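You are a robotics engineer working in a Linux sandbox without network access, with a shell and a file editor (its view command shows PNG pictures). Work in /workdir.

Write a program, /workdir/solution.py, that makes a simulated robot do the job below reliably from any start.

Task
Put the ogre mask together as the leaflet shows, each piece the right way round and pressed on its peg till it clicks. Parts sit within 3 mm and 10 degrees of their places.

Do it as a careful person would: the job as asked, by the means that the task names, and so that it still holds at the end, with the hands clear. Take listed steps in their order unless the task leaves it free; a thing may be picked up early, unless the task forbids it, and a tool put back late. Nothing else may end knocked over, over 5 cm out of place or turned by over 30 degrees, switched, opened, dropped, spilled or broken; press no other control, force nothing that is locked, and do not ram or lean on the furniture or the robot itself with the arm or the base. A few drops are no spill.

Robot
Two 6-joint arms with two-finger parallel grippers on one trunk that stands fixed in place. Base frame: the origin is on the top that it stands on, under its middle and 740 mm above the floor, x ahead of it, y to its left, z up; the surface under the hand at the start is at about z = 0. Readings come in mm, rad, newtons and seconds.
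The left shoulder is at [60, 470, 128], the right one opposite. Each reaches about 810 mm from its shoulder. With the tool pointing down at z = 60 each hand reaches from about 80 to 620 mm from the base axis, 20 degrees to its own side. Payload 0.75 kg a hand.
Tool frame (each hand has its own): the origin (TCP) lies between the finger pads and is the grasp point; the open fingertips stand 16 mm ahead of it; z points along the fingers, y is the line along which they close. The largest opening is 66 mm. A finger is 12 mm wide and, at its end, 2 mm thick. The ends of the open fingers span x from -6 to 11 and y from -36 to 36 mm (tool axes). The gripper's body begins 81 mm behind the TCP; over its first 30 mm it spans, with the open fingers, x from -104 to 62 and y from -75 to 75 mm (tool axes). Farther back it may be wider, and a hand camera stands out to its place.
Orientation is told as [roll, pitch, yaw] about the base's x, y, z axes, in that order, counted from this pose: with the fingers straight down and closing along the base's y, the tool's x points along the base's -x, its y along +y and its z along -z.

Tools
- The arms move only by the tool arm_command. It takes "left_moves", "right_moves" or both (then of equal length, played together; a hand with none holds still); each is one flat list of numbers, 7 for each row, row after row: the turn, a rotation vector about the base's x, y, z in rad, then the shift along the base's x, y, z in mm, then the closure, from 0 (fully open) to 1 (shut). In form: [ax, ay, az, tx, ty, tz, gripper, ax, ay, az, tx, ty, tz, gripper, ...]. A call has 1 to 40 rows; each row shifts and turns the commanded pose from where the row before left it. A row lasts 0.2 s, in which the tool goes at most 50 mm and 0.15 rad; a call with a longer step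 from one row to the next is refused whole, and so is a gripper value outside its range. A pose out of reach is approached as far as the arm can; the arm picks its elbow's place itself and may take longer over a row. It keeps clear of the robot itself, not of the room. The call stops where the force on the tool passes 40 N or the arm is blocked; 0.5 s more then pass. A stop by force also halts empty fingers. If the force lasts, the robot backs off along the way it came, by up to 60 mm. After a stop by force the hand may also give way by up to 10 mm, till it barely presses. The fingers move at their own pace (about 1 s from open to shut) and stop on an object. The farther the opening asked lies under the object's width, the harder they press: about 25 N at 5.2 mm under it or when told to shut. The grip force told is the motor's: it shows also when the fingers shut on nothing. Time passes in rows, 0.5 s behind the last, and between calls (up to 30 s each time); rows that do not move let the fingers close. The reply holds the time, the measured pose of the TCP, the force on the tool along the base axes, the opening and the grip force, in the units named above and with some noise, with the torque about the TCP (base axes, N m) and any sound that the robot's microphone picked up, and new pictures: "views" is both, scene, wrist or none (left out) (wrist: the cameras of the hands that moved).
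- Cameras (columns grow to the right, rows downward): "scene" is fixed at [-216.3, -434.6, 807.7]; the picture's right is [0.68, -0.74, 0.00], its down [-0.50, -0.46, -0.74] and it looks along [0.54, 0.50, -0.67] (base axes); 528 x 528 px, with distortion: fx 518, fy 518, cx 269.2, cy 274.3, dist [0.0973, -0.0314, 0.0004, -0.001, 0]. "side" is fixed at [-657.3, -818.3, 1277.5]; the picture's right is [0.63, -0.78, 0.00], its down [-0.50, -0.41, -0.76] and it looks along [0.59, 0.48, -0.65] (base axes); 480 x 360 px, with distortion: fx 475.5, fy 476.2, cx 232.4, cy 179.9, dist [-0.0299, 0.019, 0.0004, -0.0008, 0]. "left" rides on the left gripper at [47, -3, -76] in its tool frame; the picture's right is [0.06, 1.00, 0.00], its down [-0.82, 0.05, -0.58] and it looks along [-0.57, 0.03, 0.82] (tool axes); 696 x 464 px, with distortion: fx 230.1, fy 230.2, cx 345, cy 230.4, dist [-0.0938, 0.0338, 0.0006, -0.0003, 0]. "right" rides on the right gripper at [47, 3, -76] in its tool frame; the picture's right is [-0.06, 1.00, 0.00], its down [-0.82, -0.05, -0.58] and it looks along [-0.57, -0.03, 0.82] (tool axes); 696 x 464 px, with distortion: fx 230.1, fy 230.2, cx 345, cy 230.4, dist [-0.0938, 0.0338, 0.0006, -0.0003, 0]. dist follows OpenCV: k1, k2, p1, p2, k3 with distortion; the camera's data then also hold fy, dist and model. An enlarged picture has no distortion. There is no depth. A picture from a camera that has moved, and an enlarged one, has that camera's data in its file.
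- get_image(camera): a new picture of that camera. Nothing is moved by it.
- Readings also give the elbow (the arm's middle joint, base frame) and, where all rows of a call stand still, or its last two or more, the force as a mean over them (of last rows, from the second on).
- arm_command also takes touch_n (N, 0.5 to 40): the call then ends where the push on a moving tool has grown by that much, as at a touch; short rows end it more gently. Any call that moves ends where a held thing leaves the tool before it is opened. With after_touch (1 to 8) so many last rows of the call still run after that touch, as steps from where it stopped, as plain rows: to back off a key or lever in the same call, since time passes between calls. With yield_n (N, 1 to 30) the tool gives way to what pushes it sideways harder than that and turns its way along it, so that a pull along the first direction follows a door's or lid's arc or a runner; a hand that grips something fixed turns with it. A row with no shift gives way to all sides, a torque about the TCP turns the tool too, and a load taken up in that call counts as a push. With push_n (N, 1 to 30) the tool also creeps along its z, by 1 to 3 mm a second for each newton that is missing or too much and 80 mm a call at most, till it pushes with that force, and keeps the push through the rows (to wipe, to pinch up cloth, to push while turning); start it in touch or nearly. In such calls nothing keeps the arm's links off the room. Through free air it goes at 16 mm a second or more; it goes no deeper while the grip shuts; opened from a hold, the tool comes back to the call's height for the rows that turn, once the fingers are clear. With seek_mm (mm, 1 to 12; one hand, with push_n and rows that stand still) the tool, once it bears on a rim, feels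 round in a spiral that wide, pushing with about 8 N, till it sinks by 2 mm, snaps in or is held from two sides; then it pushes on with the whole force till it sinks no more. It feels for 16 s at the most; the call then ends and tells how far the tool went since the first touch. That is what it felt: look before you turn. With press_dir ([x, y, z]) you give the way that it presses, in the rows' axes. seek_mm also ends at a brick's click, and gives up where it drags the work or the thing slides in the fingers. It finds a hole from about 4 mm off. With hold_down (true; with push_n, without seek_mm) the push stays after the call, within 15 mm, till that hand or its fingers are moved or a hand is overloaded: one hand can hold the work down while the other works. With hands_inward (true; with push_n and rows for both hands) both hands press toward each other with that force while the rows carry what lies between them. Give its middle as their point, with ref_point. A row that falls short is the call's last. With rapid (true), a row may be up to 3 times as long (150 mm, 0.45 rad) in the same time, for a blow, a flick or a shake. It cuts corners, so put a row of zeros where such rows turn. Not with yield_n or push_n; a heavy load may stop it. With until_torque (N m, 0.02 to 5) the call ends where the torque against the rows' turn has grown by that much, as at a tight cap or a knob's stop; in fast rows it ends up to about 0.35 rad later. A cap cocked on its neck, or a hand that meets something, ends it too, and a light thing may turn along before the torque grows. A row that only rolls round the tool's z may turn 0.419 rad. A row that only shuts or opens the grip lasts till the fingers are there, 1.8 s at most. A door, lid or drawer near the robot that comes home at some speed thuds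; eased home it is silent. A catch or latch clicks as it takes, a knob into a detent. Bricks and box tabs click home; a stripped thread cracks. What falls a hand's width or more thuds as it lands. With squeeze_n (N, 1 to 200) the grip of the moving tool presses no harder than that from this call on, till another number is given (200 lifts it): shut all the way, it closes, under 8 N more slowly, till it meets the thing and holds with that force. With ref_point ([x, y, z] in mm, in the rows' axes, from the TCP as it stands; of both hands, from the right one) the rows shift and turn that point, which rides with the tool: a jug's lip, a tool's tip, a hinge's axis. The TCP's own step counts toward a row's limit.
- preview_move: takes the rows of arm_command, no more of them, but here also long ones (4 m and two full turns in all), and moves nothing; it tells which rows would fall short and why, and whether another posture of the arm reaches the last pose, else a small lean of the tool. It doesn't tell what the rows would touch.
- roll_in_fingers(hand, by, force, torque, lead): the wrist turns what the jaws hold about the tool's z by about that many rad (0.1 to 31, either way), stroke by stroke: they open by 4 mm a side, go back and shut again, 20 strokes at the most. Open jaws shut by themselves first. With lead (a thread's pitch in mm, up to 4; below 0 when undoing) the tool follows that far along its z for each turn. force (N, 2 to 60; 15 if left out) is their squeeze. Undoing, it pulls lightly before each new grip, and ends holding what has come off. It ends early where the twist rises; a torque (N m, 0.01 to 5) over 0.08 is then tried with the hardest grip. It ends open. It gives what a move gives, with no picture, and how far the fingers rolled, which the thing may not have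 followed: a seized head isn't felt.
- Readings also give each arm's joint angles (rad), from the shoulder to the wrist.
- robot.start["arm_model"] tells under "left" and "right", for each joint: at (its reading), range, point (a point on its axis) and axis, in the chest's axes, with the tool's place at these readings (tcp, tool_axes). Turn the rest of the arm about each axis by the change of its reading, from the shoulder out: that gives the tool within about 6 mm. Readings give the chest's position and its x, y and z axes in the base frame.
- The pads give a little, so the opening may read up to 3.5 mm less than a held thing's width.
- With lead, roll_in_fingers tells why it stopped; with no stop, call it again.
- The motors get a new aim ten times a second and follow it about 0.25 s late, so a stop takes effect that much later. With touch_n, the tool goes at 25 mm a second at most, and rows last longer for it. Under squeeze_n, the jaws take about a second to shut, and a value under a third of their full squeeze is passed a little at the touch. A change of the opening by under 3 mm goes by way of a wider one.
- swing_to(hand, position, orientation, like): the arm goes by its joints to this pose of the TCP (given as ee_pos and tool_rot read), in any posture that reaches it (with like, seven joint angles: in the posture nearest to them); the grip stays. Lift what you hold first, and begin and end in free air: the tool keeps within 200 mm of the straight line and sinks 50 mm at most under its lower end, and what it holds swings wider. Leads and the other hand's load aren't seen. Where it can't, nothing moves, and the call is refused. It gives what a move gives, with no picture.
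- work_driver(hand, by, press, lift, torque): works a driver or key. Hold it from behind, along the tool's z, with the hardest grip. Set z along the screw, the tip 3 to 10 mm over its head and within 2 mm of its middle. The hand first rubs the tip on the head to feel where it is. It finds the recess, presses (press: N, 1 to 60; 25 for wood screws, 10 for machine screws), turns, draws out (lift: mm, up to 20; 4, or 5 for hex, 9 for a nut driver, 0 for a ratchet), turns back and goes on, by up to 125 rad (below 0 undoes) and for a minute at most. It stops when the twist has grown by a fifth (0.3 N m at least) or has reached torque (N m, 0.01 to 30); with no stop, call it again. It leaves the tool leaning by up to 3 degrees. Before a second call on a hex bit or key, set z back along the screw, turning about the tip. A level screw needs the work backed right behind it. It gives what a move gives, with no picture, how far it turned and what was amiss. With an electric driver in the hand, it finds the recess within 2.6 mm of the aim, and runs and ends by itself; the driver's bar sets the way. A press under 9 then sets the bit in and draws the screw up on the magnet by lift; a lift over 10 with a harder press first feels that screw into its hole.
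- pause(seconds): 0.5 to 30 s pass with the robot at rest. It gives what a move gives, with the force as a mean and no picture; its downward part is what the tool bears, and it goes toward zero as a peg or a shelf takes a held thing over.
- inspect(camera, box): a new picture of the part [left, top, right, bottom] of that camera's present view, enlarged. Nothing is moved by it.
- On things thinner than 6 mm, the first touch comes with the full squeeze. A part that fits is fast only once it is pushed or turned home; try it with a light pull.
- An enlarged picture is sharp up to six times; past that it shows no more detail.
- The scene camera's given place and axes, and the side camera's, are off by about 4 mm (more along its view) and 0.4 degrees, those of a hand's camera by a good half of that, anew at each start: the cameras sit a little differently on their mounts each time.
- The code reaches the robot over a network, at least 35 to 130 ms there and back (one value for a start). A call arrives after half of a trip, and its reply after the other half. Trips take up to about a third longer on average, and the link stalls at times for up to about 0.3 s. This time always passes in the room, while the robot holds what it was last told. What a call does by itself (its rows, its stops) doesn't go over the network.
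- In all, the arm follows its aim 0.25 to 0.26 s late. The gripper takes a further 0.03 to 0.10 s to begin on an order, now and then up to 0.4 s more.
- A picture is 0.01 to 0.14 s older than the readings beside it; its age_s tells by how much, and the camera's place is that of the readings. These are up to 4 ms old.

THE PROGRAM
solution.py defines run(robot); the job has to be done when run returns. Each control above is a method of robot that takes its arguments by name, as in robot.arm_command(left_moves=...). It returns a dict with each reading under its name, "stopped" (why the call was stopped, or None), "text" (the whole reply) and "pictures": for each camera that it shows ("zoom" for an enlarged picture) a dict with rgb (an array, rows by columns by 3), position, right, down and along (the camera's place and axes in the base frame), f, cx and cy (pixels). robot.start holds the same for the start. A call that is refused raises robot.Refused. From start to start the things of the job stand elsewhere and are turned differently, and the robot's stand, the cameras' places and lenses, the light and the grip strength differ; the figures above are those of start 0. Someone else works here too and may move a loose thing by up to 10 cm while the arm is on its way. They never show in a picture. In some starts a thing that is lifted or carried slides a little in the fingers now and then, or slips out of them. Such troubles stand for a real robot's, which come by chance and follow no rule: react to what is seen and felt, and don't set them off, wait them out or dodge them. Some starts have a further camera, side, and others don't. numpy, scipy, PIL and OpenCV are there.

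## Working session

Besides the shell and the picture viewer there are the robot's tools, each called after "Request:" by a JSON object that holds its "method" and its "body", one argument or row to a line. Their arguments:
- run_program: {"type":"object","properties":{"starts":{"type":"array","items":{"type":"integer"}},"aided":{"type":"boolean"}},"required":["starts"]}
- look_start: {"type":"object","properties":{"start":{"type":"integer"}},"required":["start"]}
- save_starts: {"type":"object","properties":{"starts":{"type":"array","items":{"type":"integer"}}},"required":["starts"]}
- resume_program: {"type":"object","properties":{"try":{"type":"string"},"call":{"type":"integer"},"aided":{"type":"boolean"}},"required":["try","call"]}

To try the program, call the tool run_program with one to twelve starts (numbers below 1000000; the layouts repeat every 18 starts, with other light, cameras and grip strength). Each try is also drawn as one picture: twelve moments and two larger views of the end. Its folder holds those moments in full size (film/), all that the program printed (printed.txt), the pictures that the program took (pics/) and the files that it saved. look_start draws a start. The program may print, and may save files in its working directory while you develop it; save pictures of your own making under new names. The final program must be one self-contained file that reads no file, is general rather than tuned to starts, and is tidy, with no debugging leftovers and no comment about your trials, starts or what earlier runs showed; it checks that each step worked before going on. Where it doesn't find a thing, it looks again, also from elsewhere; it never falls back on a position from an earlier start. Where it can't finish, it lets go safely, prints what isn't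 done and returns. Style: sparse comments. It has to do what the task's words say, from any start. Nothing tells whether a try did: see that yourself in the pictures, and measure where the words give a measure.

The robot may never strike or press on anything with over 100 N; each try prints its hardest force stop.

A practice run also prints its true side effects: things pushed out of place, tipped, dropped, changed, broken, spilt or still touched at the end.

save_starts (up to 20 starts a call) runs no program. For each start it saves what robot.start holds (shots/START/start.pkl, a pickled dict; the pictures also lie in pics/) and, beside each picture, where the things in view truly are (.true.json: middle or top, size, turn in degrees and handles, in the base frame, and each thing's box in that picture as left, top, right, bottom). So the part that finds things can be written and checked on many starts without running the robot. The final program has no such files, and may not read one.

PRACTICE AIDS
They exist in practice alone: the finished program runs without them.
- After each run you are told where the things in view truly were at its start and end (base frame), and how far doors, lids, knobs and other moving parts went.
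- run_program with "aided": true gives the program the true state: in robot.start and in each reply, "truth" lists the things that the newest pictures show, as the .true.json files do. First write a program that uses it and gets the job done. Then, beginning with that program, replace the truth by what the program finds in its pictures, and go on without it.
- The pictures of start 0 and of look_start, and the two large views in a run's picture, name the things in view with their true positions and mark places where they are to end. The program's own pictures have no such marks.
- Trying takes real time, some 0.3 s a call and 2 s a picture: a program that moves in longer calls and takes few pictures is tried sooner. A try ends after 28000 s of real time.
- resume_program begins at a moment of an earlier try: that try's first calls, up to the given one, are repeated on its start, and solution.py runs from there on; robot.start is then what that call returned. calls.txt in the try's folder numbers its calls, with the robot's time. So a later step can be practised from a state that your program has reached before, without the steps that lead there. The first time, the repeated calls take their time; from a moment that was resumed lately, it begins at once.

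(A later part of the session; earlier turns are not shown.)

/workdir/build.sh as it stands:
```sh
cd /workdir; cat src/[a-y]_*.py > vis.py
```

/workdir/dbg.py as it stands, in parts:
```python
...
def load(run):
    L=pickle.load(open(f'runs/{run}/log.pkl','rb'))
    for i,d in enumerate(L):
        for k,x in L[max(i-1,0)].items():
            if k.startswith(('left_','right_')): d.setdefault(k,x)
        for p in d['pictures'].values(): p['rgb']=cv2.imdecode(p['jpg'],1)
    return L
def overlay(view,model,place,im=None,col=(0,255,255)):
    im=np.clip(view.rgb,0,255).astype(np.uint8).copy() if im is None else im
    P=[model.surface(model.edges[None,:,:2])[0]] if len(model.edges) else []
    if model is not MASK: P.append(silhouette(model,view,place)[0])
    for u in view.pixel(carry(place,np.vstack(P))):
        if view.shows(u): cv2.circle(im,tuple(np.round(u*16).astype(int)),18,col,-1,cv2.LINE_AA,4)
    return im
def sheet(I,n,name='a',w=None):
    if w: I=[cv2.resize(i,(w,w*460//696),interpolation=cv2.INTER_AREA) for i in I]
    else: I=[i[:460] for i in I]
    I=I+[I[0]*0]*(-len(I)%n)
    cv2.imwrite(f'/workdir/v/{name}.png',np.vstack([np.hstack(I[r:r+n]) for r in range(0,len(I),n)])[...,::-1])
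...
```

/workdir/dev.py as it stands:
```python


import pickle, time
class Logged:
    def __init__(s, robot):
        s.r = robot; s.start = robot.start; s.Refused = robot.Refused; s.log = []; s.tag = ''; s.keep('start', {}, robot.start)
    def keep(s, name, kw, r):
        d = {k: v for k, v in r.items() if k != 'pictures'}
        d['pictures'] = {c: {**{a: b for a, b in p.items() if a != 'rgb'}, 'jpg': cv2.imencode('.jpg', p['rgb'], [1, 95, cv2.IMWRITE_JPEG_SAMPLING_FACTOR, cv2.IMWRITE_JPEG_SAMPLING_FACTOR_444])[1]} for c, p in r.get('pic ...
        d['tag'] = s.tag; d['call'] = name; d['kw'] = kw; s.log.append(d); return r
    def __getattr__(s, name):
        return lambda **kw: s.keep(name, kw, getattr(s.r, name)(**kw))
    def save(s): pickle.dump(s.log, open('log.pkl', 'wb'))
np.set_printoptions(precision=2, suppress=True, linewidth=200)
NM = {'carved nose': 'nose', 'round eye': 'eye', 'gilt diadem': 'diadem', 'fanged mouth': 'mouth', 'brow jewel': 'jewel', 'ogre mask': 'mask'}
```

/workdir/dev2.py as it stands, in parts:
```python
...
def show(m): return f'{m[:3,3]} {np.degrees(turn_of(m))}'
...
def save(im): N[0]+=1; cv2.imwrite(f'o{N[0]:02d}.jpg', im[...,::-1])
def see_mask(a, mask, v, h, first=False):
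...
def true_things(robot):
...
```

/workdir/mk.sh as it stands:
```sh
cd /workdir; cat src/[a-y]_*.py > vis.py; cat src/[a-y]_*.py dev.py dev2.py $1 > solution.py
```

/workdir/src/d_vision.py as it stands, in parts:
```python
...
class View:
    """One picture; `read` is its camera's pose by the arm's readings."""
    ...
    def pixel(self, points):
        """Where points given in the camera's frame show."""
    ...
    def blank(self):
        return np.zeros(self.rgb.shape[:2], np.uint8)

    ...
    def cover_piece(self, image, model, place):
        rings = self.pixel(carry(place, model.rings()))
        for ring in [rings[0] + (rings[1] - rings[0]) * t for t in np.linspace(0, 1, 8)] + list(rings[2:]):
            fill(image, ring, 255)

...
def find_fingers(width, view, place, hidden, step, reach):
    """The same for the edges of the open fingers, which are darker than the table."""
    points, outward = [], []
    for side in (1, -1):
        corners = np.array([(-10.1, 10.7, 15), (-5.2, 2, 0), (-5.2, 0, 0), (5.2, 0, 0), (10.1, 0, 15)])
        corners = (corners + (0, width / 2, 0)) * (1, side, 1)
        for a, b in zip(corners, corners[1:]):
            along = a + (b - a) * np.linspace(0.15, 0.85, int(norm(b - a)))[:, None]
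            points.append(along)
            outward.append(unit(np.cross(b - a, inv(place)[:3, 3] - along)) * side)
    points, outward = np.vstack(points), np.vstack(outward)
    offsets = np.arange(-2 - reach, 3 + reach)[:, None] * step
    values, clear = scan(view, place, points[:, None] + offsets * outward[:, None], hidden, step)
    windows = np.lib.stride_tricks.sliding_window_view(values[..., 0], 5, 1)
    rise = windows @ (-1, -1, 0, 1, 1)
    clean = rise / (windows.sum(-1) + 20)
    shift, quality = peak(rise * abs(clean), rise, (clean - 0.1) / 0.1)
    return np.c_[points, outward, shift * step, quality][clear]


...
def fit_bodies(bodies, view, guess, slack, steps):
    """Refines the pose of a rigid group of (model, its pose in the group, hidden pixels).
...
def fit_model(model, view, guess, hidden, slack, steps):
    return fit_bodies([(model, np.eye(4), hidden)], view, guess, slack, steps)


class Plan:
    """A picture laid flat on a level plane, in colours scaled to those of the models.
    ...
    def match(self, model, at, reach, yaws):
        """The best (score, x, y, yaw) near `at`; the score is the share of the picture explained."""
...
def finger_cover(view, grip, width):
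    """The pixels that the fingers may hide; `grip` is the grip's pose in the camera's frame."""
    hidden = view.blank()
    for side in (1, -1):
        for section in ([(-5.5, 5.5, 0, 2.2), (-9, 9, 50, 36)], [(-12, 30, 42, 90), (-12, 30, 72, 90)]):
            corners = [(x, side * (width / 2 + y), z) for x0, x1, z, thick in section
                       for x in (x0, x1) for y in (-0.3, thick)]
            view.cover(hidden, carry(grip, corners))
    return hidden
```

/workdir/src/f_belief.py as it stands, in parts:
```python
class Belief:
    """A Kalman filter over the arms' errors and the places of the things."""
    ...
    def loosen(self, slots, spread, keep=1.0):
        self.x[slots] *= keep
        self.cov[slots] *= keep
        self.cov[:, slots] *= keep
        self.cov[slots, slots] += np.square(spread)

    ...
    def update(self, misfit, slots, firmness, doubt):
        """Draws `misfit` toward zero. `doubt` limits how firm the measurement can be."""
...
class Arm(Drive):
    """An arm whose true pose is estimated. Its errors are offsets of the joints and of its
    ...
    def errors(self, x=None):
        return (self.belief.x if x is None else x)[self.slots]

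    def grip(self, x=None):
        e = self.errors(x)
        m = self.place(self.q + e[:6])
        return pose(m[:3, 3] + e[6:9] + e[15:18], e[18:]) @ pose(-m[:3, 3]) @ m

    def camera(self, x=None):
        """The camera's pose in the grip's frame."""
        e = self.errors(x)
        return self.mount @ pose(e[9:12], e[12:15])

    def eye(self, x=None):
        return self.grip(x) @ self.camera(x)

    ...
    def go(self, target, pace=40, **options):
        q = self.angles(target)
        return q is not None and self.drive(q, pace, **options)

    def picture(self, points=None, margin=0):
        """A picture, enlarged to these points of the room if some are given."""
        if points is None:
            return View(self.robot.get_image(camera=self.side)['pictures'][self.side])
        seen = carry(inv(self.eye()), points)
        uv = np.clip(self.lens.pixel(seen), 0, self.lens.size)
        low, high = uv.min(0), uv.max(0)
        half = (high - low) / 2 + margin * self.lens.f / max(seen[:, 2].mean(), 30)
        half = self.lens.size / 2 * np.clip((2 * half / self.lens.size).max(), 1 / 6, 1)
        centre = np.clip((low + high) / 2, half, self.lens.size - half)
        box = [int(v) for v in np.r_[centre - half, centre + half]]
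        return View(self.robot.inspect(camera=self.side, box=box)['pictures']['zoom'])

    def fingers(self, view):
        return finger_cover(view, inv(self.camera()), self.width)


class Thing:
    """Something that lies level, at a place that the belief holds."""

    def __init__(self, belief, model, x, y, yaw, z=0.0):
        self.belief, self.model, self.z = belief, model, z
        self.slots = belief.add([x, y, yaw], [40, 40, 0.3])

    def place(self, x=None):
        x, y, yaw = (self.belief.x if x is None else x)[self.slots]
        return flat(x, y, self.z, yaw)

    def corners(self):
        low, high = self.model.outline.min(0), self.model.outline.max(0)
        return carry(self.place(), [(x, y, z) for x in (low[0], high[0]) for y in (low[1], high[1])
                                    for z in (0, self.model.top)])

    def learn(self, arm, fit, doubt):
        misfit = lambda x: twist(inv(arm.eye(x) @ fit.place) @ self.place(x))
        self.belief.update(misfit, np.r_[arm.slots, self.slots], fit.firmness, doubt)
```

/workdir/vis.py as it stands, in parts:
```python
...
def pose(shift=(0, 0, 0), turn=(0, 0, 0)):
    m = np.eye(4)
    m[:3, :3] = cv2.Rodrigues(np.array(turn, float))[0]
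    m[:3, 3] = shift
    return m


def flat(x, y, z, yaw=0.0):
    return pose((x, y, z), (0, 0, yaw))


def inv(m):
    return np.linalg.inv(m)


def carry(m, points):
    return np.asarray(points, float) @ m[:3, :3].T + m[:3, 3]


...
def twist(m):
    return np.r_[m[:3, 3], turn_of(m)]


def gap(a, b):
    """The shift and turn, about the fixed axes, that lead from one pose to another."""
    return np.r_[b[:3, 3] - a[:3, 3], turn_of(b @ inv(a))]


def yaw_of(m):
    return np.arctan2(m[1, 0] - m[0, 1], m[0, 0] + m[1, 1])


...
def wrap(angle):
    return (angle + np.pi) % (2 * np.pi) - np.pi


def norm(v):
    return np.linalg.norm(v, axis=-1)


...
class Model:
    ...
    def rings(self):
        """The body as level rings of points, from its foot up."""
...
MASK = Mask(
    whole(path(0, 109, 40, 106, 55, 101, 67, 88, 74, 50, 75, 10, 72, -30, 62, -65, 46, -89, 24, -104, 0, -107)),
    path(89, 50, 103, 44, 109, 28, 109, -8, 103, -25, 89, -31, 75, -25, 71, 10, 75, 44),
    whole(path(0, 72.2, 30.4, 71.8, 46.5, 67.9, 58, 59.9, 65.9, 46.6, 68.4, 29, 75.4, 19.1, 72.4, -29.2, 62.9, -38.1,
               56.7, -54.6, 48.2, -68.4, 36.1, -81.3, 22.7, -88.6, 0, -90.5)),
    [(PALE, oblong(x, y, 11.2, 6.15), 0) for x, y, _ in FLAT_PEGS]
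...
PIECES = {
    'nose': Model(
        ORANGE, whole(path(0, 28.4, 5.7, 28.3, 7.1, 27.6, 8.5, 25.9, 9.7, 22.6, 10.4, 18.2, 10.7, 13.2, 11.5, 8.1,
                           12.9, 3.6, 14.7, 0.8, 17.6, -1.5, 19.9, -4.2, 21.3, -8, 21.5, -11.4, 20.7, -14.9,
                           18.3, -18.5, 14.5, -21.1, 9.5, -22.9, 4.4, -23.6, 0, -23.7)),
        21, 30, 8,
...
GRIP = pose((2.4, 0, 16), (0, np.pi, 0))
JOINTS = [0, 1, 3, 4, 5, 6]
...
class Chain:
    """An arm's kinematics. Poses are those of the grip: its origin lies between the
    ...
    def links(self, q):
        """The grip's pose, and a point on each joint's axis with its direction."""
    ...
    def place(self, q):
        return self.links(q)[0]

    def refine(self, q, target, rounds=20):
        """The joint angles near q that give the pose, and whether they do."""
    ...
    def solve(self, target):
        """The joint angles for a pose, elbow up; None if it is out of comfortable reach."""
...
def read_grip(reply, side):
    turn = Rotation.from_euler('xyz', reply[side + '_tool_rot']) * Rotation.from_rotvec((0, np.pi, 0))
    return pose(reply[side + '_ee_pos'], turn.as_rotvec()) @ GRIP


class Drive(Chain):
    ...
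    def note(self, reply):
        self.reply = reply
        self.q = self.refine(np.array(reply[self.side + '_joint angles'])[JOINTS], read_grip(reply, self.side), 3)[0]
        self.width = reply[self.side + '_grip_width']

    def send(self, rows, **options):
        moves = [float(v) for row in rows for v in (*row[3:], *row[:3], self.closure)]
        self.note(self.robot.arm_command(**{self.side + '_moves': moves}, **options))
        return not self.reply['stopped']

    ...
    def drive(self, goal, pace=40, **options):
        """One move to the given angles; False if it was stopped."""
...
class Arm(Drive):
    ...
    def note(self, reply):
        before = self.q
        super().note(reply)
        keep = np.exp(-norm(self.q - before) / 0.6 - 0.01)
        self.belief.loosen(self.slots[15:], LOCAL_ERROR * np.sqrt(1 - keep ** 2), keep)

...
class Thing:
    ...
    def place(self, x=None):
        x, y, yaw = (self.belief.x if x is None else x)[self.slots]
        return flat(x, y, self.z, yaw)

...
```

```bash
cd /workdir; sed -i 's/(-10.1, 10.7, 15), (-5.2, 2, 0), (-5.2, 0, 0), (5.2, 0, 0), (10.1, 0, 15)/(-7.5, 10.4, 15), (-4.9, 2, 0), (-4.9, 0, 0), (4.9, 0, 0), (7.5, 0, 15)/; s/\[(-5.5, 5.5, 0, 2.2), (-9, 9, 50, 36)\]/[(-5.4, 5.4, 0, 2.3), (-14, 14, 50, 33)]/' src/d_vision.py; bash build.sh; cat > x1.py <<'E'
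from dbg import *
for run in ('013_start10','008_start0','008_start13'):
  L=load(run)
  for side in ('left','right'):
    for d in [d for d in L if side in d['pictures']][:4]:
        v=View(d['pictures'][side]); g=inv(v.read)@read_grip(d,side)
        f=fit_model(d[side+'_grip_width'],v,g,v.blank(),[3,3,3,1e-3,1e-3,1e-3],[(1,5),(.6,4),(.4,3)])
        print(run,side,round(f.share,2),(inv(g)@f.place)[:3,3],d[side+'_grip_width'])
E
python3 x1.py
```

```text
013_start10 left 0.9 [-2.63 -1.81 -0.28] 66.0
013_start10 left 0.59 [-1.   -2.49 -0.53] 66.0
013_start10 left 0.75 [-1.69 -2.42 -0.39] 66.0
013_start10 left 1.0 [-1.99 -2.37 -0.98] 66.0
013_start10 right 0.71 [-2.15 -0.67  1.35] 66.1
008_start0 left 0.92 [-0.93 -1.59 -1.51] 65.7
008_start0 left 0.92 [-1.24 -1.97 -0.69] 65.7
008_start0 left 0.99 [-0.92 -3.5  -1.34] 65.7
008_start0 left 0.85 [-0.98 -1.57 -1.51] 65.7
008_start0 right 0.99 [-3.15 -2.27  0.37] 66.1
008_start0 right 1.0 [-1.   -0.88  0.48] 66.1
008_start0 right 1.0 [-2.72 -2.66  0.33] 66.1
008_start0 right 0.99 [-3.41 -1.51  0.37] 66.1
008_start13 left 0.91 [ 1.14 -2.4  -0.53] 66.0
008_start13 left 0.85 [ 1.84 -1.59 -0.86] 66.0
008_start13 left 0.87 [ 2.16  0.12 -0.52] 66.0
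008_start13 left 0.85 [ 1.25 -2.26 -0.47] 66.0
008_start13 right 1.0 [-1.71  0.14  0.63] 65.8
008_start13 right 0.99 [-4.63 -0.63  0.8 ] 65.8
008_start13 right 1.0 [-2.17  0.36  0.38] 65.8
008_start13 right 0.99 [-2.3  -0.71  0.73] 65.8
```

```bash
cd /workdir; cat > x1.py <<'E'
from dbg import *
np.set_printoptions(precision=3)
for run in ('008_start0',):
  L=load(run)
  for side in ('right',):
    for d in [d for d in L if side in d['pictures']][:8]:
        p=d['pictures'][side]; v=View(p); g=inv(v.read)@read_grip(d,side)
        f=fit_model(d[side+'_grip_width'],v,g,v.blank(),[3,3,3,1e-3,1e-3,1e-3],[(1,5),(.6,4),(.4,3)])
        print(d['call'],round(f.share,2),twist(g),f.place[:3,3],v.pixel(f.place[:3,3]),p['age_s'],p['right'])
E
python3 x1.py
```

```text
start 0.99 [  0.806 -15.75  101.731  -1.918  -1.81   -0.571] [ -1.65  -18.002  99.703] [341.202 188.976] 0.084 [ 0.054  0.999 -0.   ]
arm_command 1.0 [ -0.74  -17.421 100.465  -1.919  -1.811  -0.574] [ -1.676 -17.918  99.524] [341.135 189.094] 0.088 [ 0.113 -0.993  0.022]
arm_command 1.0 [  1.159 -16.045 101.364  -1.919  -1.809  -0.572] [ -1.657 -17.945  99.619] [341.182 189.072] 0.092 [ 0.34   0.94  -0.029]
arm_command 0.99 [ -0.003 -15.428 101.757  -1.92   -1.81   -0.57 ] [ -1.706 -17.927  99.55 ] [341.066 189.084] 0.1 [-0.602  0.795  0.07 ]
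arm_command 0.9 [ -0.439 -15.798 102.123  -1.92   -1.811  -0.572] [ -1.632 -18.043  99.865] [341.25  188.948] 0.087 [-0.729  0.679 -0.088]
arm_command 0.87 [  0.646 -15.947 101.971  -1.919  -1.811  -0.57 ] [ -1.689 -18.007  99.733] [341.114 188.977] 0.084 [-0.011  1.    -0.016]
arm_command 0.99 [ -0.728 -15.731 101.959  -1.921  -1.811  -0.572] [ -1.667 -17.952  99.653] [341.161 189.07 ] 0.103 [-0.859  0.511  0.016]
arm_command 1.0 [ -0.076 -15.265 101.963  -1.921  -1.809  -0.57 ] [ -1.747 -17.934  99.714] [340.979 189.137] 0.076 [-0.788  0.612 -0.068]
```

```bash
cd /workdir
cat >> src/f_belief.py <<'E'
E
python3 - <<'E'
s=open('/workdir/src/f_belief.py').read()
s=s.replace('''    def picture(self, points=None''','''    def nudge(self, target, point, within=0.25):
        """Brings a point of the grip level with its place in a pose near by. The shoulder and
        elbow, which have the most play, stay as they are."""
        free = [0, 3, 4, 5]
        for _ in range(6):
            now = self.grip() @ pose(point)
            error = gap(now, target @ pose(point))
            if norm(error[:2]) < within and abs(error[5]) < 0.01:
                return True
            _, points, axes = self.links(self.q + self.errors()[:6])
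            weights = np.array([1, 1, 0, 20, 20, 50])
            slope = np.hstack([np.cross(axes, now[:3, 3] - points), axes])[free] * weights
            step = np.zeros(6)
            step[free] = np.linalg.solve(slope @ slope.T + np.diag([300, 1, 1, 1]) ** 2 * 0.5, slope @ (error * weights))
            self.drive(self.q + step)
        return False

    def set_width(self, width):
        self.closure = float(np.clip(1 - width / 66, 0, 1))
        self.send([np.zeros(6)])

    def picture(self, points=None''')
s=s.replace('''

class Thing:''','''
    def find_fingers(self):
        """Learns the camera's seat from the open fingertips."""
        view = self.picture(carry(self.grip(), [(0, -48, 10), (0, 48, 10)]))
        fit = fit_model(self.width, view, inv(self.camera()), view.blank(), [4, 4, 4, 1e-3, 1e-3, 1e-3],
                        [(1.2, 5), (0.6, 4), (0.3, 3)])
        if fit.share > 0.7:
            self.belief.update(lambda x: (self.camera(x) @ fit.place)[:3, 3], self.slots, fit.firmness[:3, :3], [0.2] * 3)
        return fit.share > 0.7


class Thing:''')
open('/workdir/src/f_belief.py','w').write(s)
E
cat > e8.py <<'E'
def said(a): return a.reply['text'].split('clock')[0].strip() + ' '.join(l for l in a.reply['text'].split('\n') if not l.startswith(('clock', 'left_', 'right_', 'chest')) and 'joints allow' not in l)
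def main(robot):
    TT = true_things(robot); B = Belief(); l = Arm(robot, 'left', B); a = Arm(robot, 'right', B); M = dict(TT)['mask']
    mask = Thing(B, MASK, *M[:2,3], yaw_of(M), 30); on = []
    def aimed(T, d, yaw, pitch):
        G = flat(0,0,0,yaw) @ pose(turn=(0, pitch, 0)); G[:3,3] = T - G[:3,:3] @ (np.array([.2,0,-.98]) * d + (-44.6, 0, 92)); return G
    l.go(flat(270, 350, 230, -.5)); a.go(flat(300, -350, 200, .4)); print('fingers', a.find_fingers())
    for yaw, pitch in ((1.2, -.3), (2.2, -.3), (0, -.3), (1,0)):
        if a.go(aimed(M[:3,3], 240, yaw, pitch)):
            robot.tag = 'mask'; v = a.picture(mask.corners(), 10); f = see_mask(a, mask, v, a.fingers(v), True)
    todo = [('nose', (0,0,0))] + [('eye', (34.1,26,0)), ('eye', (-34.1,26,0))]
    for k, (name, peg) in enumerate(todo):
        P = min([P for n, P in TT if n == name], key=lambda P: P[1,3]); TT = [t for t in TT if t[1] is not P]
        m = PIECES[name]; p = Thing(B, m, *P[:2,3], yaw_of(P)); b = np.arctan2(P[1,3] + 470, P[0,3] - 60)
        if name == 'eye': B.x[p.slots[2]] = np.pi - .3
        grasp = flat(0, 2.3, 8) if name == 'nose' else flat(0,0,4)
        if name == 'nose' and abs(wrap(yaw_of(p.place()) - b)) > 2: grasp = grasp @ flat(0,0,0,np.pi)
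        robot.tag = 'grasp'; a.set_width(66 if name == 'nose' else 44); print(a.go(pose((0,0,75)) @ p.place() @ grasp))
        v = a.picture(); pl = Plan(v, a.eye(), a.fingers(v), (P[0,3]-130,P[0,3]+130,P[1,3]-130,P[1,3]+130), 12, 1.5)
        s, *xyw = pl.match(m, P[:2,3], 35, yaw_of(p.place())+np.radians(np.arange(-6,7,2))); B.x[p.slots] = xyw
        for z in (45, 30):
            a.go(pose((0,0,z)) @ p.place() @ grasp, 25); v = a.picture(p.corners(), 10); g = inv(a.eye()) @ p.place()
            f = fit_model(m, v, g, a.fingers(v), [10,10,2,.01,.01,.1], [(1,5),(.7,4),(.4,3)]); B.loosen(p.slots, [1,1,.01]); p.learn(a, f, [.5,.5,2,.05,.05,.02])
        a.go(p.place() @ grasp, 8); home = a.grip(); a.set_width(0); hold = inv(home) @ p.place(); print(name, f.share, a.width, 'hold', show(hold))
        def see_held(v=None):
            nonlocal hold
            v = v or a.picture(carry(a.grip() @ hold, m.rings().reshape(-1,3)), 5)
            f = fit_bodies([(m, hold, a.fingers(v))], v, inv(a.camera()), [3,3,1.5,.01,.04,.05], [(.8,5),(.5,4),(.3,3)])
            hold = a.camera() @ f.place @ hold; return f.share
        print('held', see_held(), show(hold))
        a.go(pose((0,0,75)) @ home, 25); seat = pose(peg)
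        if name == 'eye': seat = seat @ flat(0,0,0,np.pi/2*0)
        def look(tag):
            robot.tag = tag; v = a.picture(carry(a.grip(), [(-75,-60,-20),(75,60,-20),(-75,60,-20)])); sh = see_held(v); h = a.fingers(v); v.cover_piece(h, m, inv(a.camera()) @ hold)
            g = inv(a.eye()) @ mask.place()
            for mm, s in on: v.cover_piece(h, mm, g @ s)
            B.loosen(mask.slots, [1,1,.01]); f = see_mask(a, mask, v, cv2.dilate(h, np.ones((5,5))))
            print(tag, f'{sh:.2f} {f.share:.2f}', 'direct', show(inv(f.place @ seat) @ inv(a.camera()) @ hold), 'hold', show(hold)); save(overlay(v, m, inv(a.camera()) @ hold, overlay(v, MASK, f.place), (255,0,255)))
        goal = lambda z: pose((0,0,z)) @ mask.place() @ seat @ inv(hold)
        err = lambda: show(inv(mask.place() @ seat) @ a.grip() @ hold)
        a.go(goal(50)); look('high'); a.go(goal(20), 15); look('mid'); a.go(goal(11.5), 6); look('low')
        n = len(robot.log); a.nudge(goal(11.5), hold[:3,3]); print('nudged', len(robot.log) - n, err()); look('check')
        a.nudge(goal(11.5), hold[:3,3]); a.go(goal(5), 3); print('z5', err(), np.array(a.reply['right_ft_force']), said(a)); look('in')
        for i in range(10):
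            if k == 1: a.send([np.zeros(6)] * 8, push_n=6 + 3 * i)
            else: a.send([np.r_[0,0,-1.,0,0,0]] * 2 + [np.zeros(6)])
            print('push', err(), np.array(a.reply['right_ft_force']), a.width, said(a))
            if 'click' in a.reply['text'] or a.reply['right_ft_force'][2] > 30: break
        look('end'); a.lead *= 0; a.set_width(a.width + 6); print(said(a)); a.send([np.r_[0,0,10.,0,0,0]] * 6); print(said(a)); on.append((m, seat))
        v = a.picture(); save(overlay(v, m, inv(a.eye()) @ mask.place() @ seat))
E
bash mk.sh e8.py
```

```text
(no output)
```

Request:
{"method": "run_program", "body": {
  "starts": [1],
  "aided": true
}}

```text
start 1: the program ran to its end; ended at 209 s after 151 calls; force stops 1, the hardest at 40 N; side effects: none; picture: runs/014_start1/film.png
truly, at the start (base frame, mm): ogre mask middle [280.0, -110.0, 19.0], turned -99.0 degrees; carved nose middle [319.0, 33.0, 15.0], turned -90.0 degrees; round eye middle [95.0, 5.0, 10.0], turned -67.0 degrees; round eye middle [111.0, 86.0, 10.0], turned -141.0 degrees; gilt diadem middle [445.0, 58.0, 12.0], turned 45.0 degrees; eyebrow middle [153.0, 35.0, 8.0], turned -86.0 degrees; eyebrow middle [209.0, 116.0, 8.0], turned -169.0 degrees; fanged mouth middle [275.0, 257.0, 8.0], turned -25.0 degrees; moustache middle [93.0, 269.0, 8.0], turned -149.0 degrees; ear ornament middle [393.0, 174.0, 10.0], turned -107.0 degrees; ear ornament middle [316.0, 167.0, 10.0], turned 41.0 degrees; brow jewel middle [369.0, 312.0, 8.0], turned 42.0 degrees; leaflet middle [583.0, -159.0, 133.0], turned -99.0 degrees
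truly, at the end (base frame, mm): ogre mask middle [280.0, -111.0, 19.0], turned -100.0 degrees; carved nose middle [330.0, 36.0, 15.0], turned -91.0 degrees; round eye middle [95.0, 5.0, 10.0], turned -67.0 degrees; round eye middle [111.0, 87.0, 10.0], turned -142.0 degrees; gilt diadem middle [445.0, 58.0, 12.0], turned 45.0 degrees; eyebrow middle [153.0, 35.0, 8.0], turned -86.0 degrees; eyebrow middle [209.0, 116.0, 8.0], turned -169.0 degrees; fanged mouth middle [275.0, 257.0, 8.0], turned -25.0 degrees; moustache middle [93.0, 269.0, 8.0], turned -149.0 degrees; ear ornament middle [393.0, 174.0, 10.0], turned -107.0 degrees; ear ornament middle [316.0, 167.0, 10.0], turned 41.0 degrees; brow jewel middle [369.0, 312.0, 8.0], turned 42.0 degrees; leaflet middle [583.0, -159.0, 133.0], turned -99.0 degrees; desk fan speed dial middle [539.0, 679.0, 202.0], turned to 0.0 degrees (shut 0.0, open 120.0)
truly, parts that move: desk fan speed dial turns from 0 (shut) to 120 (open) degrees: 0 at the start, 0 to 0 on the way, 0 at the end
  0.51 -0.42] [-3.7 -4.5 26.3] 0.0 
push [ -4.46   0.71 -53.57] [ 0.69  0.63 -0.42] [-5.8 -6.8 29.5] 0.0 
push [ -4.95   0.86 -53.57] [ 0.68  0.75 -0.42] [-5.5 -8.5 32.8] 0.0 
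end 0.05 1.00 direct [ -8.7   -0.7  -53.73] [ 0.63  2.   -0.42] hold [  2.82   0.05 -61.74] [ 0.05 -0.12 -0.56]
stops so far: 1, the hardest at 40 N stopped in row 1 (right hand): the force on the tool passed its limit at 40 N (the readings are from after the stop); the commanded pose is now the measured one
stops so far: 1, the hardest at 40 N
True
eye 1.0 0.2 hold [ 1.18 -1.56 -8.01] [ 0.48  0.03 -0.11]
held 0.375 [-2.01  0.64 -8.29] [ 0.49  0.15 -0.16]
high 0.17 0.97 direct [-5.01 -0.8  57.8 ] [-2.82 -1.51  0.98] hold [-2.4   0.87 -8.33] [ 0.49  0.17 -0.15]
mid 0.22 0.98 direct [-0.37  1.49 20.37] [ 0.03 -0.28 -0.05] hold [-3.82  0.61 -8.41] [ 0.49  0.22 -0.12]
low 0.23 0.97 direct [ 1.58  1.22 12.17] [ 0.25  0.39 -0.22] hold [-2.07  0.83 -8.3 ] [ 0.49  0.15 -0.16]
nudged 6 [ 0.95 -0.9   9.86] [0.21 0.5  0.35]
check 0.25 0.97 direct [ 1.95 -1.36  9.79] [0.09 0.51 0.31] hold [-0.88  0.32 -8.2 ] [ 0.49  0.11 -0.16]
z5 [ 2.5  -1.27  5.69] [-0.01 -0.2  -0.02] [-5.6 -8.7 -1.3] stops so far: 1, the hardest at 40 N
in 0.24 0.97 direct [ 2.97 -1.51  5.87] [-0.06 -0.2   0.05] hold [-0.06 -0.11 -8.14] [ 0.49  0.07 -0.15]
push [ 3.06 -1.57  4.33] [-0.07 -0.4   0.22] [-2.4 -6.6  1. ] 0.2 stops so far: 1, the hardest at 40 N
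push [ 1.66 -0.86  3.13] [-0.02 -0.23  0.16] [-1.7 -1.7  2.1] 0.2 stops so far: 1, the hardest at 40 N
push [ 1.49 -0.99  1.53] [-0.02 -0.23  0.16] [-2.3 -4.   1.7] 0.2 stops so far: 1, the hardest at 40 N
push [ 1.01 -0.57 -0.08] [-0.02 -0.23  0.15] [-2.1 -3.1  5.1] 0.2 stops so far: 1, the hardest at 40 N
push [ 1.02 -0.57 -0.08] [-0.02 -0.23  0.15] [-3.5 -4.8  7.7] 0.2 stops so far: 1, the hardest at 40 N
push [-0.24 -0.27 -0.08] [0.2  0.06 0.15] [ 0.7 -0.6 14.2] 0.2 stops so far: 1, the hardest at 40 N
push [-0.73 -0.05 -0.08] [0.2  0.18 0.15] [-1.  -1.5 15.9] 0.2 stops so far: 1, the hardest at 40 N
push [-0.97 -0.06 -0.08] [0.25 0.29 0.14] [-2.4 -3.4 16.9] 0.2 stops so far: 1, the hardest at 40 N
push [-1.61  0.19 -0.08] [0.35 0.53 0.2 ] [-3.1 -3.9 18.7] 0.2 stops so far: 1, the hardest at 40 N
push [-2.14  0.52  0.13] [0.35 0.7  0.14] [ 0.1 -1.3 19.4] 0.2 stops so far: 1, the hardest at 40 N
end 0.00 0.97 direct [ 0.37 -0.57 -0.06] [0.39 0.57 0.15] hold [-0.06 -0.11 -8.14] [ 0.49  0.07 -0.15]
stops so far: 1, the hardest at 40 N
stops so far: 1, the hardest at 40 N
```

```bash
cd /workdir; grep -v "^push" runs/014_start1/printed.txt | cut -c1-200 | head -30; cat > x1.py <<'E'
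from dbg import *
L=load('014_start1'); I=[]
for i,d in enumerate(L):
    if d['tag']=='grasp':
        if d['call']=='arm_command': print(i, np.array(d['right_ee_pos']),np.array(d['right_joint angles']), d['stopped'], d['right_grip_width'], 'reach' in d['text'])
        else: I.append(list(d['pictures'].values())[0]['rgb'])
sheet(I[:8],4,w=470)
E
python3 x1.py
```

```text
fingers True
True
nose 0.9972550418537167 0.0 hold [ -0.74   2.8  -16.  ] [  -0.46    0.56 -179.98]
held 0.13485103972787574 [ -0.54   2.88 -15.92] [  0.55  -0.56 179.6 ]
high 0.12 1.00 direct [ 0.81 -0.45 54.84] [ 0.28 -0.17 -0.06] hold [ -1.2    1.79 -15.88] [  0.69  -0.54 179.56]
mid 0.03 1.00 direct [ 0.23 -1.4  22.67] [ 0.03  0.14 -0.08] hold [ -0.44   0.96 -15.86] [  0.61  -0.54 179.72]
low 0.05 0.99 direct [-0.74 -0.88 11.36] [0.03 0.12 0.43] hold [ -0.41   1.85 -15.83] [  0.59  -0.54 179.64]
nudged 6 [-0.95 -0.89  8.05] [-0.15 -0.03  0.03]
check 0.05 1.00 direct [-0.87 -1.51  7.88] [-0.09 -0.06  0.01] hold [ -0.53   2.42 -15.88] [  0.6   -0.55 179.55]
z5 [-0.92 -1.3   4.2 ] [-0.09  0.2   0.12] [3.5 6.4 1.1] 
in 0.06 1.00 direct [-0.14 -1.82  4.13] [-0.1  0.2 -0.1] hold [ -1.18   2.78 -15.92] [  0.69  -0.55 179.36]
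end 0.08 0.99 direct [-0.67 -3.91 -7.73] [ 0.25  1.1  -0.27] hold [ -1.76   5.5  -15.76] [  0.8   -0.54 179.16]


True
eye 0.8778625954198473 0.0 hold [ -0.08   1.74 -61.69] [ 0.05  1.02 -0.19]
held 0.8473282442748091 [  0.64   1.28 -61.75] [ 0.08  0.68 -0.2 ]
high 0.06 0.99 direct [ 0.39 -3.79 55.9 ] [-2.99 -1.22  0.18] hold [ -1.22   1.4  -61.87] [ 0.08  1.28 -0.19]
mid 0.10 0.99 direct [ 0.21  3.08 19.43] [-0.14 -0.12 -0.22] hold [  0.05   3.28 -61.82] [ 0.13  0.92 -0.23]
low 0.08 0.99 direct [ 2.08 -0.78 12.43] [ 0.11 -0.86  0.05] hold [  2.12   3.1  -61.76] [ 0.13  0.16 -0.29]
nudged 6 [ 0.89 -0.42  9.82] [ 0.41 -0.56 -0.07]
check 0.12 0.99 direct [ 2.66 -0.81  9.91] [ 0.36 -1.18 -0.14] hold [  3.95   2.45 -61.67] [ 0.12 -0.44 -0.36]
z5 [-1.85 -0.96  5.45] [ 0.17  0.21 -0.16] [1.4 2.3 3.7] 
in 0.11 0.99 direct [ 0.54 -2.63  5.6 ] [-0.   -0.62 -0.29] hold [  6.47   1.06 -61.44] [ 0.08 -1.22 -0.51]
end 0.05 1.00 direct [ -8.7   -0.7  -53.73] [ 0.63  2.   -0.42] hold [  2.82   0.05 -61.74] [ 0.05 -0.12 -0.56]
stops so far: 1, the hardest at 40 N stopped in row 1 (right hand): the force on the tool passed its limit at 40 N (the readings are from after the stop); the commanded pose is now the measured one
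stops so far: 1, the hardest at 40 N
True
eye 1.0 0.2 hold [ 1.18 -1.56 -8.01] [ 0.48  0.03 -0.11]
held 0.375 [-2.01  0.64 -8.29] [ 0.49  0.15 -0.16]
12 [ 278.9 -110.   186.3] [ 1.02  0.22  0.    1.43  0.01  1.5  -0.01] None 66.0 False
13 [322.3  33.8  91.4] [ 1.09  0.88  0.    0.63  0.    1.64 -0.52] None 66.0 False
15 [317.   37.2  61.8] [ 1.11  0.87  0.    0.74 -0.01  1.52 -0.47] None 66.0 False
17 [316.   37.4  50.5] [ 1.11  0.87  0.    0.78 -0.01  1.49 -0.5 ] None 66.0 False
19 [318.2  38.4  30.7] [ 1.1   0.89  0.    0.82 -0.01  1.42 -0.5 ] None 66.0 False
20 [313.1  44.7  43.9] [ 1.12  0.86  0.    0.82 -0.01  1.41 -0.5 ] None 0.0 False
22 [326.7  33.   93. ] [ 1.09  0.9   0.    0.59 -0.02  1.66 -0.51] None 0.0 False
23 [ 279.8 -105.   115. ] [ 1.04  0.26  0.    1.6  -0.02  1.26 -0.42] None 0.0 False
58 [ 279.5 -108.2   96.9] [ 1.03  0.28  0.    1.64 -0.01  1.22 -0.43] None 44.0 False
59 [97.   6.9 98.2] [ 1.48  0.46  0.    1.35  0.03  1.33 -1.41] None 44.0 False
61 [92.8  8.4 77.6] [ 1.5   0.48  0.    1.4   0.01  1.25 -1.39] None 44.0 True
63 [93.   8.4 76.4] [ 1.5   0.48  0.    1.4   0.01  1.25 -1.39] None 44.0 True
65 [92.9  8.3 76. ] [ 1.5   0.48  0.    1.4   0.01  1.25 -1.39] None 44.0 True
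66 [93.1  7.9 74.8] [ 1.5   0.48  0.    1.4   0.01  1.25 -1.38] None 0.0 False
68 [ 92.7  10.3 148.4] [ 1.5   0.45  0.    1.21  0.    1.49 -1.38] None 0.0 False
69 [ 277.2 -130.9  162.3] [1.   0.2  0.   1.53 0.   1.47 2.2 ] None 0.0 False
70 [ 297. -147.  162.] [0.93 0.19 0.   1.55 0.01 1.46 2.61] None 0.0 False
104 [ 296.3 -140.6  106.1] [ 0.95  0.2   0.    1.73 -0.01  1.18  2.63] None 44.4 False
105 [134.2  65.8  96.9] [ 1.44  0.77  0.    0.82 -0.03  1.61 -0.96] None 44.4 False
106 [116.   88.1  94.3] [ 1.49  0.88  0.    0.62 -0.04  1.68 -1.39] None 44.4 False
108 [106.5  86.7  46.8] [ 1.49  0.84  0.    0.85 -0.02  1.46 -1.4 ] None 44.4 False
110 [105.   90.3  59.2] [ 1.49  0.81  0.    0.86 -0.01  1.44 -1.39] None 44.4 False
112 [107.2  86.   22.2] [ 1.49  0.83  0.    0.95 -0.01  1.34 -1.39] None 44.4 False
113 [107.2  88.8  31.6] [ 1.49  0.82  0.    0.95 -0.01  1.34 -1.39] None 0.2 False
115 [106.4  86.5  82.9] [ 1.49  0.82  0.    0.77 -0.01  1.56 -1.39] None 0.2 False
116 [289.9 -65.3 107. ] [1.04 0.45 0.   1.34 0.02 1.41 2.25] None 0.2 False
117 [308.5 -81.9 110.2] [0.99 0.42 0.   1.38 0.03 1.39 2.67] None 0.2 False
```

```bash
cd /workdir; cat > k7.py <<'E'
from dbg import *
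import sys
L=load(sys.argv[1]); side=sys.argv[2]
print([l for d in L for l in d.get('text','').split('\n') if 'reach' in l][:2])
C=Chain(L[0],side); prev=None; np.set_printoptions(precision=0,suppress=True)
for i,d in enumerate(L[:int(sys.argv[3])]):
    if d['call'] not in('start','arm_command'): continue
    q=C.refine(np.array(d[side+'_joint angles'])[JOINTS],read_grip(d,side),3)[0]
    if prev is not None and side+'_moves' in d['kw']:
        cmd=C.place(prev)@inv(GRIP); qc=prev
        for r in np.reshape(d['kw'][side+'_moves'],(-1,7)):
            cmd[:3,:3]=pose(turn=r[:3])[:3,:3]@cmd[:3,:3]; cmd[:3,3]+=r[3:6]; qc=C.refine(qc,cmd@GRIP)[0]
        print(i,len(d['kw'][side+'_moves'])//7,'cmd',(qc-prev)*1e3,'moved',(q-prev)*1e3,'dlead',(qc-q)*1e3,np.array(d[side+'_ft_force']))
    prev=q
E
python3 k7.py 014_start1 right 46
```

```text
["right hand out of reach, approached as far as the arm can: row 2 (row 2: the arm would meet the robot's body; short by 4.0 mm and 0.0 rad)", "right hand out of reach, approached as far as the arm can: row 1 (row 1: the arm would meet the robot's body; short by 13.0 mm and 0.0 rad)"]
2 11 cmd [-466. -696.  862.   -4. -182. -864.] moved [-475. -688.  839.   12. -171. -869.] dlead [  9.  -8.  23. -16. -12.   4.] [7. 3. 3.]
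4 13 cmd [ 506.  194.  -20.   66. -461. -329.] moved [ 502.  172.   10.   71. -463. -339.] dlead [  5.  21. -30.  -6.   2.  10.] [-4. -5. -1.]
6 12 cmd [ -191.   250.  -310.   197.   303. -1208.] moved [ -191.   266.  -330.   210.   322. -1210.] dlead [  0. -16.  20. -13. -19.   2.] [-8. -6. -3.]
8 25 cmd [ 510.  -62.   75. -610.  -66. 2802.] moved [ 502.  -42.   48. -613.  -32. 2784.] dlead [  8. -20.  27.   3. -34.  18.] [-1. -7. -2.]
10 16 cmd [ -252.   112.  -202.   317.   139. -1313.] moved [ -247.   114.  -200.   324.   140. -1300.] dlead [ -6.  -1.  -1.  -7.  -1. -13.] [-5. -9. -5.]
12 1 cmd [0. 0. 0. 0. 0. 0.] moved [-0.  1. -2. -0.  1. -0.] dlead [ 0. -1.  2.  0. -1.  0.] [-5. -8. -3.]
13 8 cmd [  78.  649. -787.  -18.  123. -502.] moved [  69.  662. -796.   -5.  132. -507.] dlead [  9. -13.   9. -14.  -9.   5.] [ -9. -18.  -3.]
15 3 cmd [  16.  -30.  110.  -13. -108.   54.] moved [  16.   -8.  113.  -14. -113.   47.] dlead [ -0. -23.  -3.   1.   5.   6.] [10. 19. -0.]
17 3 cmd [ -4.  25.  21.   6. -31. -41.] moved [ -1.   1.  36.   6. -38. -36.] dlead [ -3.  24. -15.  -0.   8.  -6.] [3. 5. 0.]
19 7 cmd [ -1.  20.  55. -10. -78.  -1.] moved [  0.  12.  44.  -8. -66.   1.] dlead [ -1.   9.  10.  -2. -12.  -2.] [0. 0. 2.]
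20 1 cmd [0. 0. 0. 0. 0. 0.] moved [ 12. -22.  -3.   3.  -4.  -0.] dlead [-12.  22.   3.  -3.   4.   0.] [-1.  4. 15.]
22 5 cmd [ -12.   26. -267.   -3.  265.   -0.] moved [ -28.   32. -226.   -7.  243.   -8.] dlead [ 16.  -7. -41.   4.  22.   7.] [-10. -18.  -4.]
23 7 cmd [ -57. -645. 1019.    8. -412.   89.] moved [ -53. -633. 1009.   -1. -400.   91.] dlead [ -4. -12.  10.   9. -12.  -1.] [ 5. 11.  1.]
25 6 cmd [  -3.   62.   60.    5. -102.  -10.] moved [  -1.   31.   68.    6. -101.    3.] dlead [ -2.  31.  -8.  -1.  -1. -12.] [0. 2. 5.]
27 4 cmd [ -2.  18.  12.  -6. -27.  -3.] moved [ -2.  19.  11.  -0. -30. -13.] dlead [ 0. -0.  1. -6.  2. 10.] [1. 1. 4.]
29 2 cmd [ 0. -0. -0. -5.  9. 15.] moved [-1.  5. -0. -7.  3. 16.] dlead [ 1. -5.  0.  2.  6. -2.] [-0.  1.  2.]
30 2 cmd [ -0.   0.   0.   9.  -9. -13.] moved [  1.   1.  -1.   8.  -4. -13.] dlead [-1. -1.  1.  1. -6. -0.] [0. 0. 3.]
31 2 cmd [ -0.   0.  -0. -11.  10.  11.] moved [-1. -2.  2. -7.  6.  9.] dlead [ 1.  2. -2. -4.  4.  1.] [-1. -3.  1.]
32 2 cmd [ -0.   0.   0.   7. -12. -10.] moved [ 1.  5. -1. -2.  0.  1.] dlead [ -1.  -5.   1.   9. -12. -11.] [-3. -5.  1.]
33 2 cmd [-0. -0.  0.  3. -6. -5.] moved [-1. -0. -0.  1. -6. -6.] dlead [1. 0. 0. 2. 1. 1.] [-4. -5.  1.]
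34 2 cmd [-0. -0. -0.  3.  9.  0.] moved [ 0. -1.  2.  8. -3. -2.] dlead [-0.  1. -2. -5. 11.  2.] [2. 3. 3.]
36 2 cmd [ -0.   0.   0. -13.   1.   3.] moved [ 0.  2.  1. -8.  3.  1.] dlead [-0. -2. -1. -5. -2.  2.] [-4. -7. -1.]
37 2 cmd [ -0.   0.   0.  -0. -11.   2.] moved [-0.  1. -2. -5. -3.  3.] dlead [-0. -1.  2.  5. -8. -1.] [-2. -4.  0.]
38 2 cmd [-0.  0.  0. 10.  9. -6.] moved [ 0. -1.  0.  8.  1. -6.] dlead [-0.  1. -0.  2.  8. -1.] [-1. -0.  0.]
39 2 cmd [-0.  0. -0. -9.  1. 10.] moved [-2.  0.  0. -7.  7.  9.] dlead [ 2. -0. -0. -2. -5.  0.] [-3. -6. -2.]
40 2 cmd [ -0.   0.   0.  12. -13. -13.] moved [ -1.  -0.   0.  12. -15. -13.] dlead [ 1.  0. -0. -1.  2.  0.] [-0. -0.  2.]
41 2 cmd [-0.  0. -0. -9. 16.  9.] moved [ 2.  2. -2. -9. 14.  7.] dlead [-2. -2.  2. -0.  2.  1.] [-2. -4. -0.]
42 2 cmd [ -3.  -9.  16.  11. -24. -10.] moved [ -0.  -1.  12.   9. -23.  -6.] dlead [-3. -8.  3.  2. -2. -4.] [4. 6. 1.]
44 3 cmd [-0.  3.  3. -0. -6.  0.] moved [-0.  0.  0.  0. -3. -2.] dlead [ 0.  3.  3. -0. -2.  2.] [2. 5. 3.]
45 3 cmd [-0.  3.  3. -0. -6.  0.] moved [-0. -0.  6.  1. -6. -1.] dlead [ 0.  3. -3. -1. -0.  1.] [3. 6. 2.]
```

```bash
cd /workdir; cat > e9.py <<'E'
def main(robot):
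    B = Belief(); l = Arm(robot, 'left', B); a = Arm(robot, 'right', B); Z = np.zeros(6)
    a.go(flat(300, -350, 200, .4)); a.go(flat(280, -100, 140, 1.2)); a.go(flat(280, -100, 110, 1.2), 10)
    robot.tag = 'zero'
    for i in range(5): a.send([Z])
    robot.tag = 'pause'
    for i in range(2): a.note(robot.pause(seconds=4))
    for k in range(3):
        for s in (1, -1):
            robot.tag = 'xyz'[k] + '+-'[s < 0]
            for i in range(14): a.send([np.eye(6)[k] * s * .5, Z])
    for n in (2, 8):
        robot.tag = f'cycle{n}'
        for i in range(4):
            a.send([np.eye(6)[2] * 12] * 2); a.send([np.eye(6)[2] * -24 / n] * n + [Z])
    robot.tag = 'push'
    for i in range(4): a.send([Z] * 2, push_n=1)
E
bash mk.sh e9.py
```

```text
(no output)
```

Request:
{"method": "run_program", "body": {
  "starts": [1,4],
  "aided": true
}}

```text
start 1: the program ran to its end; ended at 132 s after 114 calls; force stops 0; side effects: none; picture: runs/015_start1/film.png
truly, at the start (base frame, mm): ogre mask middle [280.0, -110.0, 19.0], turned -99.0 degrees; carved nose middle [319.0, 33.0, 15.0], turned -90.0 degrees; round eye middle [95.0, 5.0, 10.0], turned -67.0 degrees; round eye middle [111.0, 86.0, 10.0], turned -141.0 degrees; gilt diadem middle [445.0, 58.0, 12.0], turned 45.0 degrees; eyebrow middle [153.0, 35.0, 8.0], turned -86.0 degrees; eyebrow middle [209.0, 116.0, 8.0], turned -169.0 degrees; fanged mouth middle [275.0, 257.0, 8.0], turned -25.0 degrees; moustache middle [93.0, 269.0, 8.0], turned -149.0 degrees; ear ornament middle [393.0, 174.0, 10.0], turned -107.0 degrees; ear ornament middle [316.0, 167.0, 10.0], turned 41.0 degrees; brow jewel middle [369.0, 312.0, 8.0], turned 42.0 degrees; leaflet middle [583.0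, -159.0, 133.0], turned -99.0 degrees
truly, at the end (base frame, mm): ogre mask middle [280.0, -110.0, 19.0], turned -99.0 degrees; carved nose middle [319.0, 33.0, 15.0], turned -90.0 degrees; round eye middle [95.0, 5.0, 10.0], turned -67.0 degrees; round eye middle [111.0, 86.0, 10.0], turned -141.0 degrees; gilt diadem middle [445.0, 58.0, 12.0], turned 45.0 degrees; eyebrow middle [153.0, 35.0, 8.0], turned -86.0 degrees; eyebrow middle [209.0, 116.0, 8.0], turned -169.0 degrees; fanged mouth middle [275.0, 257.0, 8.0], turned -25.0 degrees; moustache middle [93.0, 269.0, 8.0], turned -149.0 degrees; ear ornament middle [393.0, 174.0, 10.0], turned -107.0 degrees; ear ornament middle [316.0, 167.0, 10.0], turned 41.0 degrees; brow jewel middle [369.0, 312.0, 8.0], turned 42.0 degrees; leaflet middle [583.0, -159.0, 133.0], turned -99.0 degrees

start 4: the program ran to its end; ended at 134 s after 114 calls; force stops 0; side effects: none; picture: runs/015_start4/film.png
truly, at the start (base frame, mm): ogre mask middle [308.0, -72.0, 19.0], turned -107.0 degrees; carved nose middle [330.0, 110.0, 15.0], turned -110.0 degrees; round eye middle [234.0, 150.0, 10.0], turned -152.0 degrees; round eye middle [487.0, 318.0, 10.0], turned 86.0 degrees; gilt diadem middle [640.0, 320.0, 12.0], turned -36.0 degrees; eyebrow middle [216.0, 300.0, 8.0], turned 140.0 degrees; eyebrow middle [114.0, 151.0, 8.0], turned -80.0 degrees; fanged mouth middle [97.0, 300.0, 8.0], turned 140.0 degrees; moustache middle [357.0, 207.0, 8.0], turned 133.0 degrees; ear ornament middle [464.0, 133.0, 10.0], turned -26.0 degrees; ear ornament middle [518.0, 197.0, 10.0], turned 72.0 degrees; brow jewel middle [262.0, 193.0, 8.0], turned -134.0 degrees; leaflet middle [597.0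, -132.0, 133.0], turned -101.0 degrees
truly, at the end (base frame, mm): ogre mask middle [308.0, -72.0, 19.0], turned -107.0 degrees; carved nose middle [330.0, 110.0, 15.0], turned -110.0 degrees; round eye middle [234.0, 150.0, 10.0], turned -152.0 degrees; round eye middle [487.0, 318.0, 10.0], turned 86.0 degrees; gilt diadem middle [640.0, 320.0, 12.0], turned -36.0 degrees; eyebrow middle [216.0, 300.0, 8.0], turned 140.0 degrees; eyebrow middle [114.0, 151.0, 8.0], turned -80.0 degrees; fanged mouth middle [97.0, 300.0, 8.0], turned 140.0 degrees; moustache middle [357.0, 207.0, 8.0], turned 133.0 degrees; ear ornament middle [464.0, 133.0, 10.0], turned -26.0 degrees; ear ornament middle [518.0, 197.0, 10.0], turned 72.0 degrees; brow jewel middle [262.0, 193.0, 8.0], turned -134.0 degrees; leaflet middle [597.0, -132.0, 133.0], turned -101.0 degrees
```

```bash
cd /workdir; cat > plot.py <<'E'
import cv2,numpy as np
def plot(rows,name='a',w=1800,h=150,marks=()):
    I=[]
    for label,series in rows:
        im=np.full((h,w,3),255,np.uint8); a=np.concatenate([np.ravel(s) for s in series]); lo,hi=a.min(),a.max()+1e-9; n=len(series[0])
        for i,t in marks: cv2.line(im,(int(i*w/n),0),(int(i*w/n),h),(200,200,200)); cv2.putText(im,t,(int(i*w/n)+2,h-4),0,.4,(90,90,90))
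        for s,c in zip(series,[(255,120,0),(0,0,220),(0,150,0)]):
            P=np.c_[(np.arange(len(s))+.5)*w/n,h-8-(np.array(s)-lo)/(hi-lo)*(h-16)].astype(np.int32); cv2.polylines(im,[P],False,c,1,cv2.LINE_AA)
            for p in P: cv2.circle(im,tuple(p),2,c,-1)
        cv2.putText(im,f'{label} {lo:.1f}..{hi:.1f}',(3,14),0,.5,(0,0,0)); im[-1]=0; I.append(im)
    cv2.imwrite(f'/workdir/v/{name}.png',np.vstack(I))
E
cat > k8.py <<'E'
from dbg import *
from plot import plot
rows=[]
for run in ('015_start1','015_start4'):
    L=[d for d in load(run) if d['tag']]; side='right'; C=Chain(load(run)[0],side)
    cmd=read_grip(L[0],side)@inv(GRIP); Q=[];QC=[];X=[];XC=[]; marks=[]; R=[]
    for i,d in enumerate(L):
        q=C.refine(np.array(d[side+'_joint angles'])[JOINTS],read_grip(d,side),3)[0]; R.append(np.array(d[side+'_joint angles'])[JOINTS])
        for r in np.reshape(d['kw'].get(side+'_moves',[]),(-1,7)): cmd[:3,3]+=r[3:6]
        Q.append(q); QC.append(C.refine(q,cmd@GRIP)[0]); X.append(d['right_ee_pos']); XC.append(cmd[:3,3].copy())
        if d['tag']!=L[i-1]['tag']: marks.append((i,d['tag']))
    Q,QC,X,XC,R=[np.array(a)-a[0] for a in (Q,QC,X,XC,R)]
    rows+=[('xyz'[k],[XC[:,k],X[:,k]]) for k in range(3)]
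    if run[-1]=='1': rows+=[(f'q{k}',[np.clip(QC[:,k]*1e3,-30,30),np.clip(Q[:,k]*1e3,-30,30),np.clip(R[:,k]*1e3,-30,30)]) for k in (0,1,2,3,4)]
plot([(l,[np.clip(s,-9,9) if l=='z' else s for s in S]) for l,S in rows],marks=marks,h=130)
E
python3 k8.py
```

```text
(no output)
```

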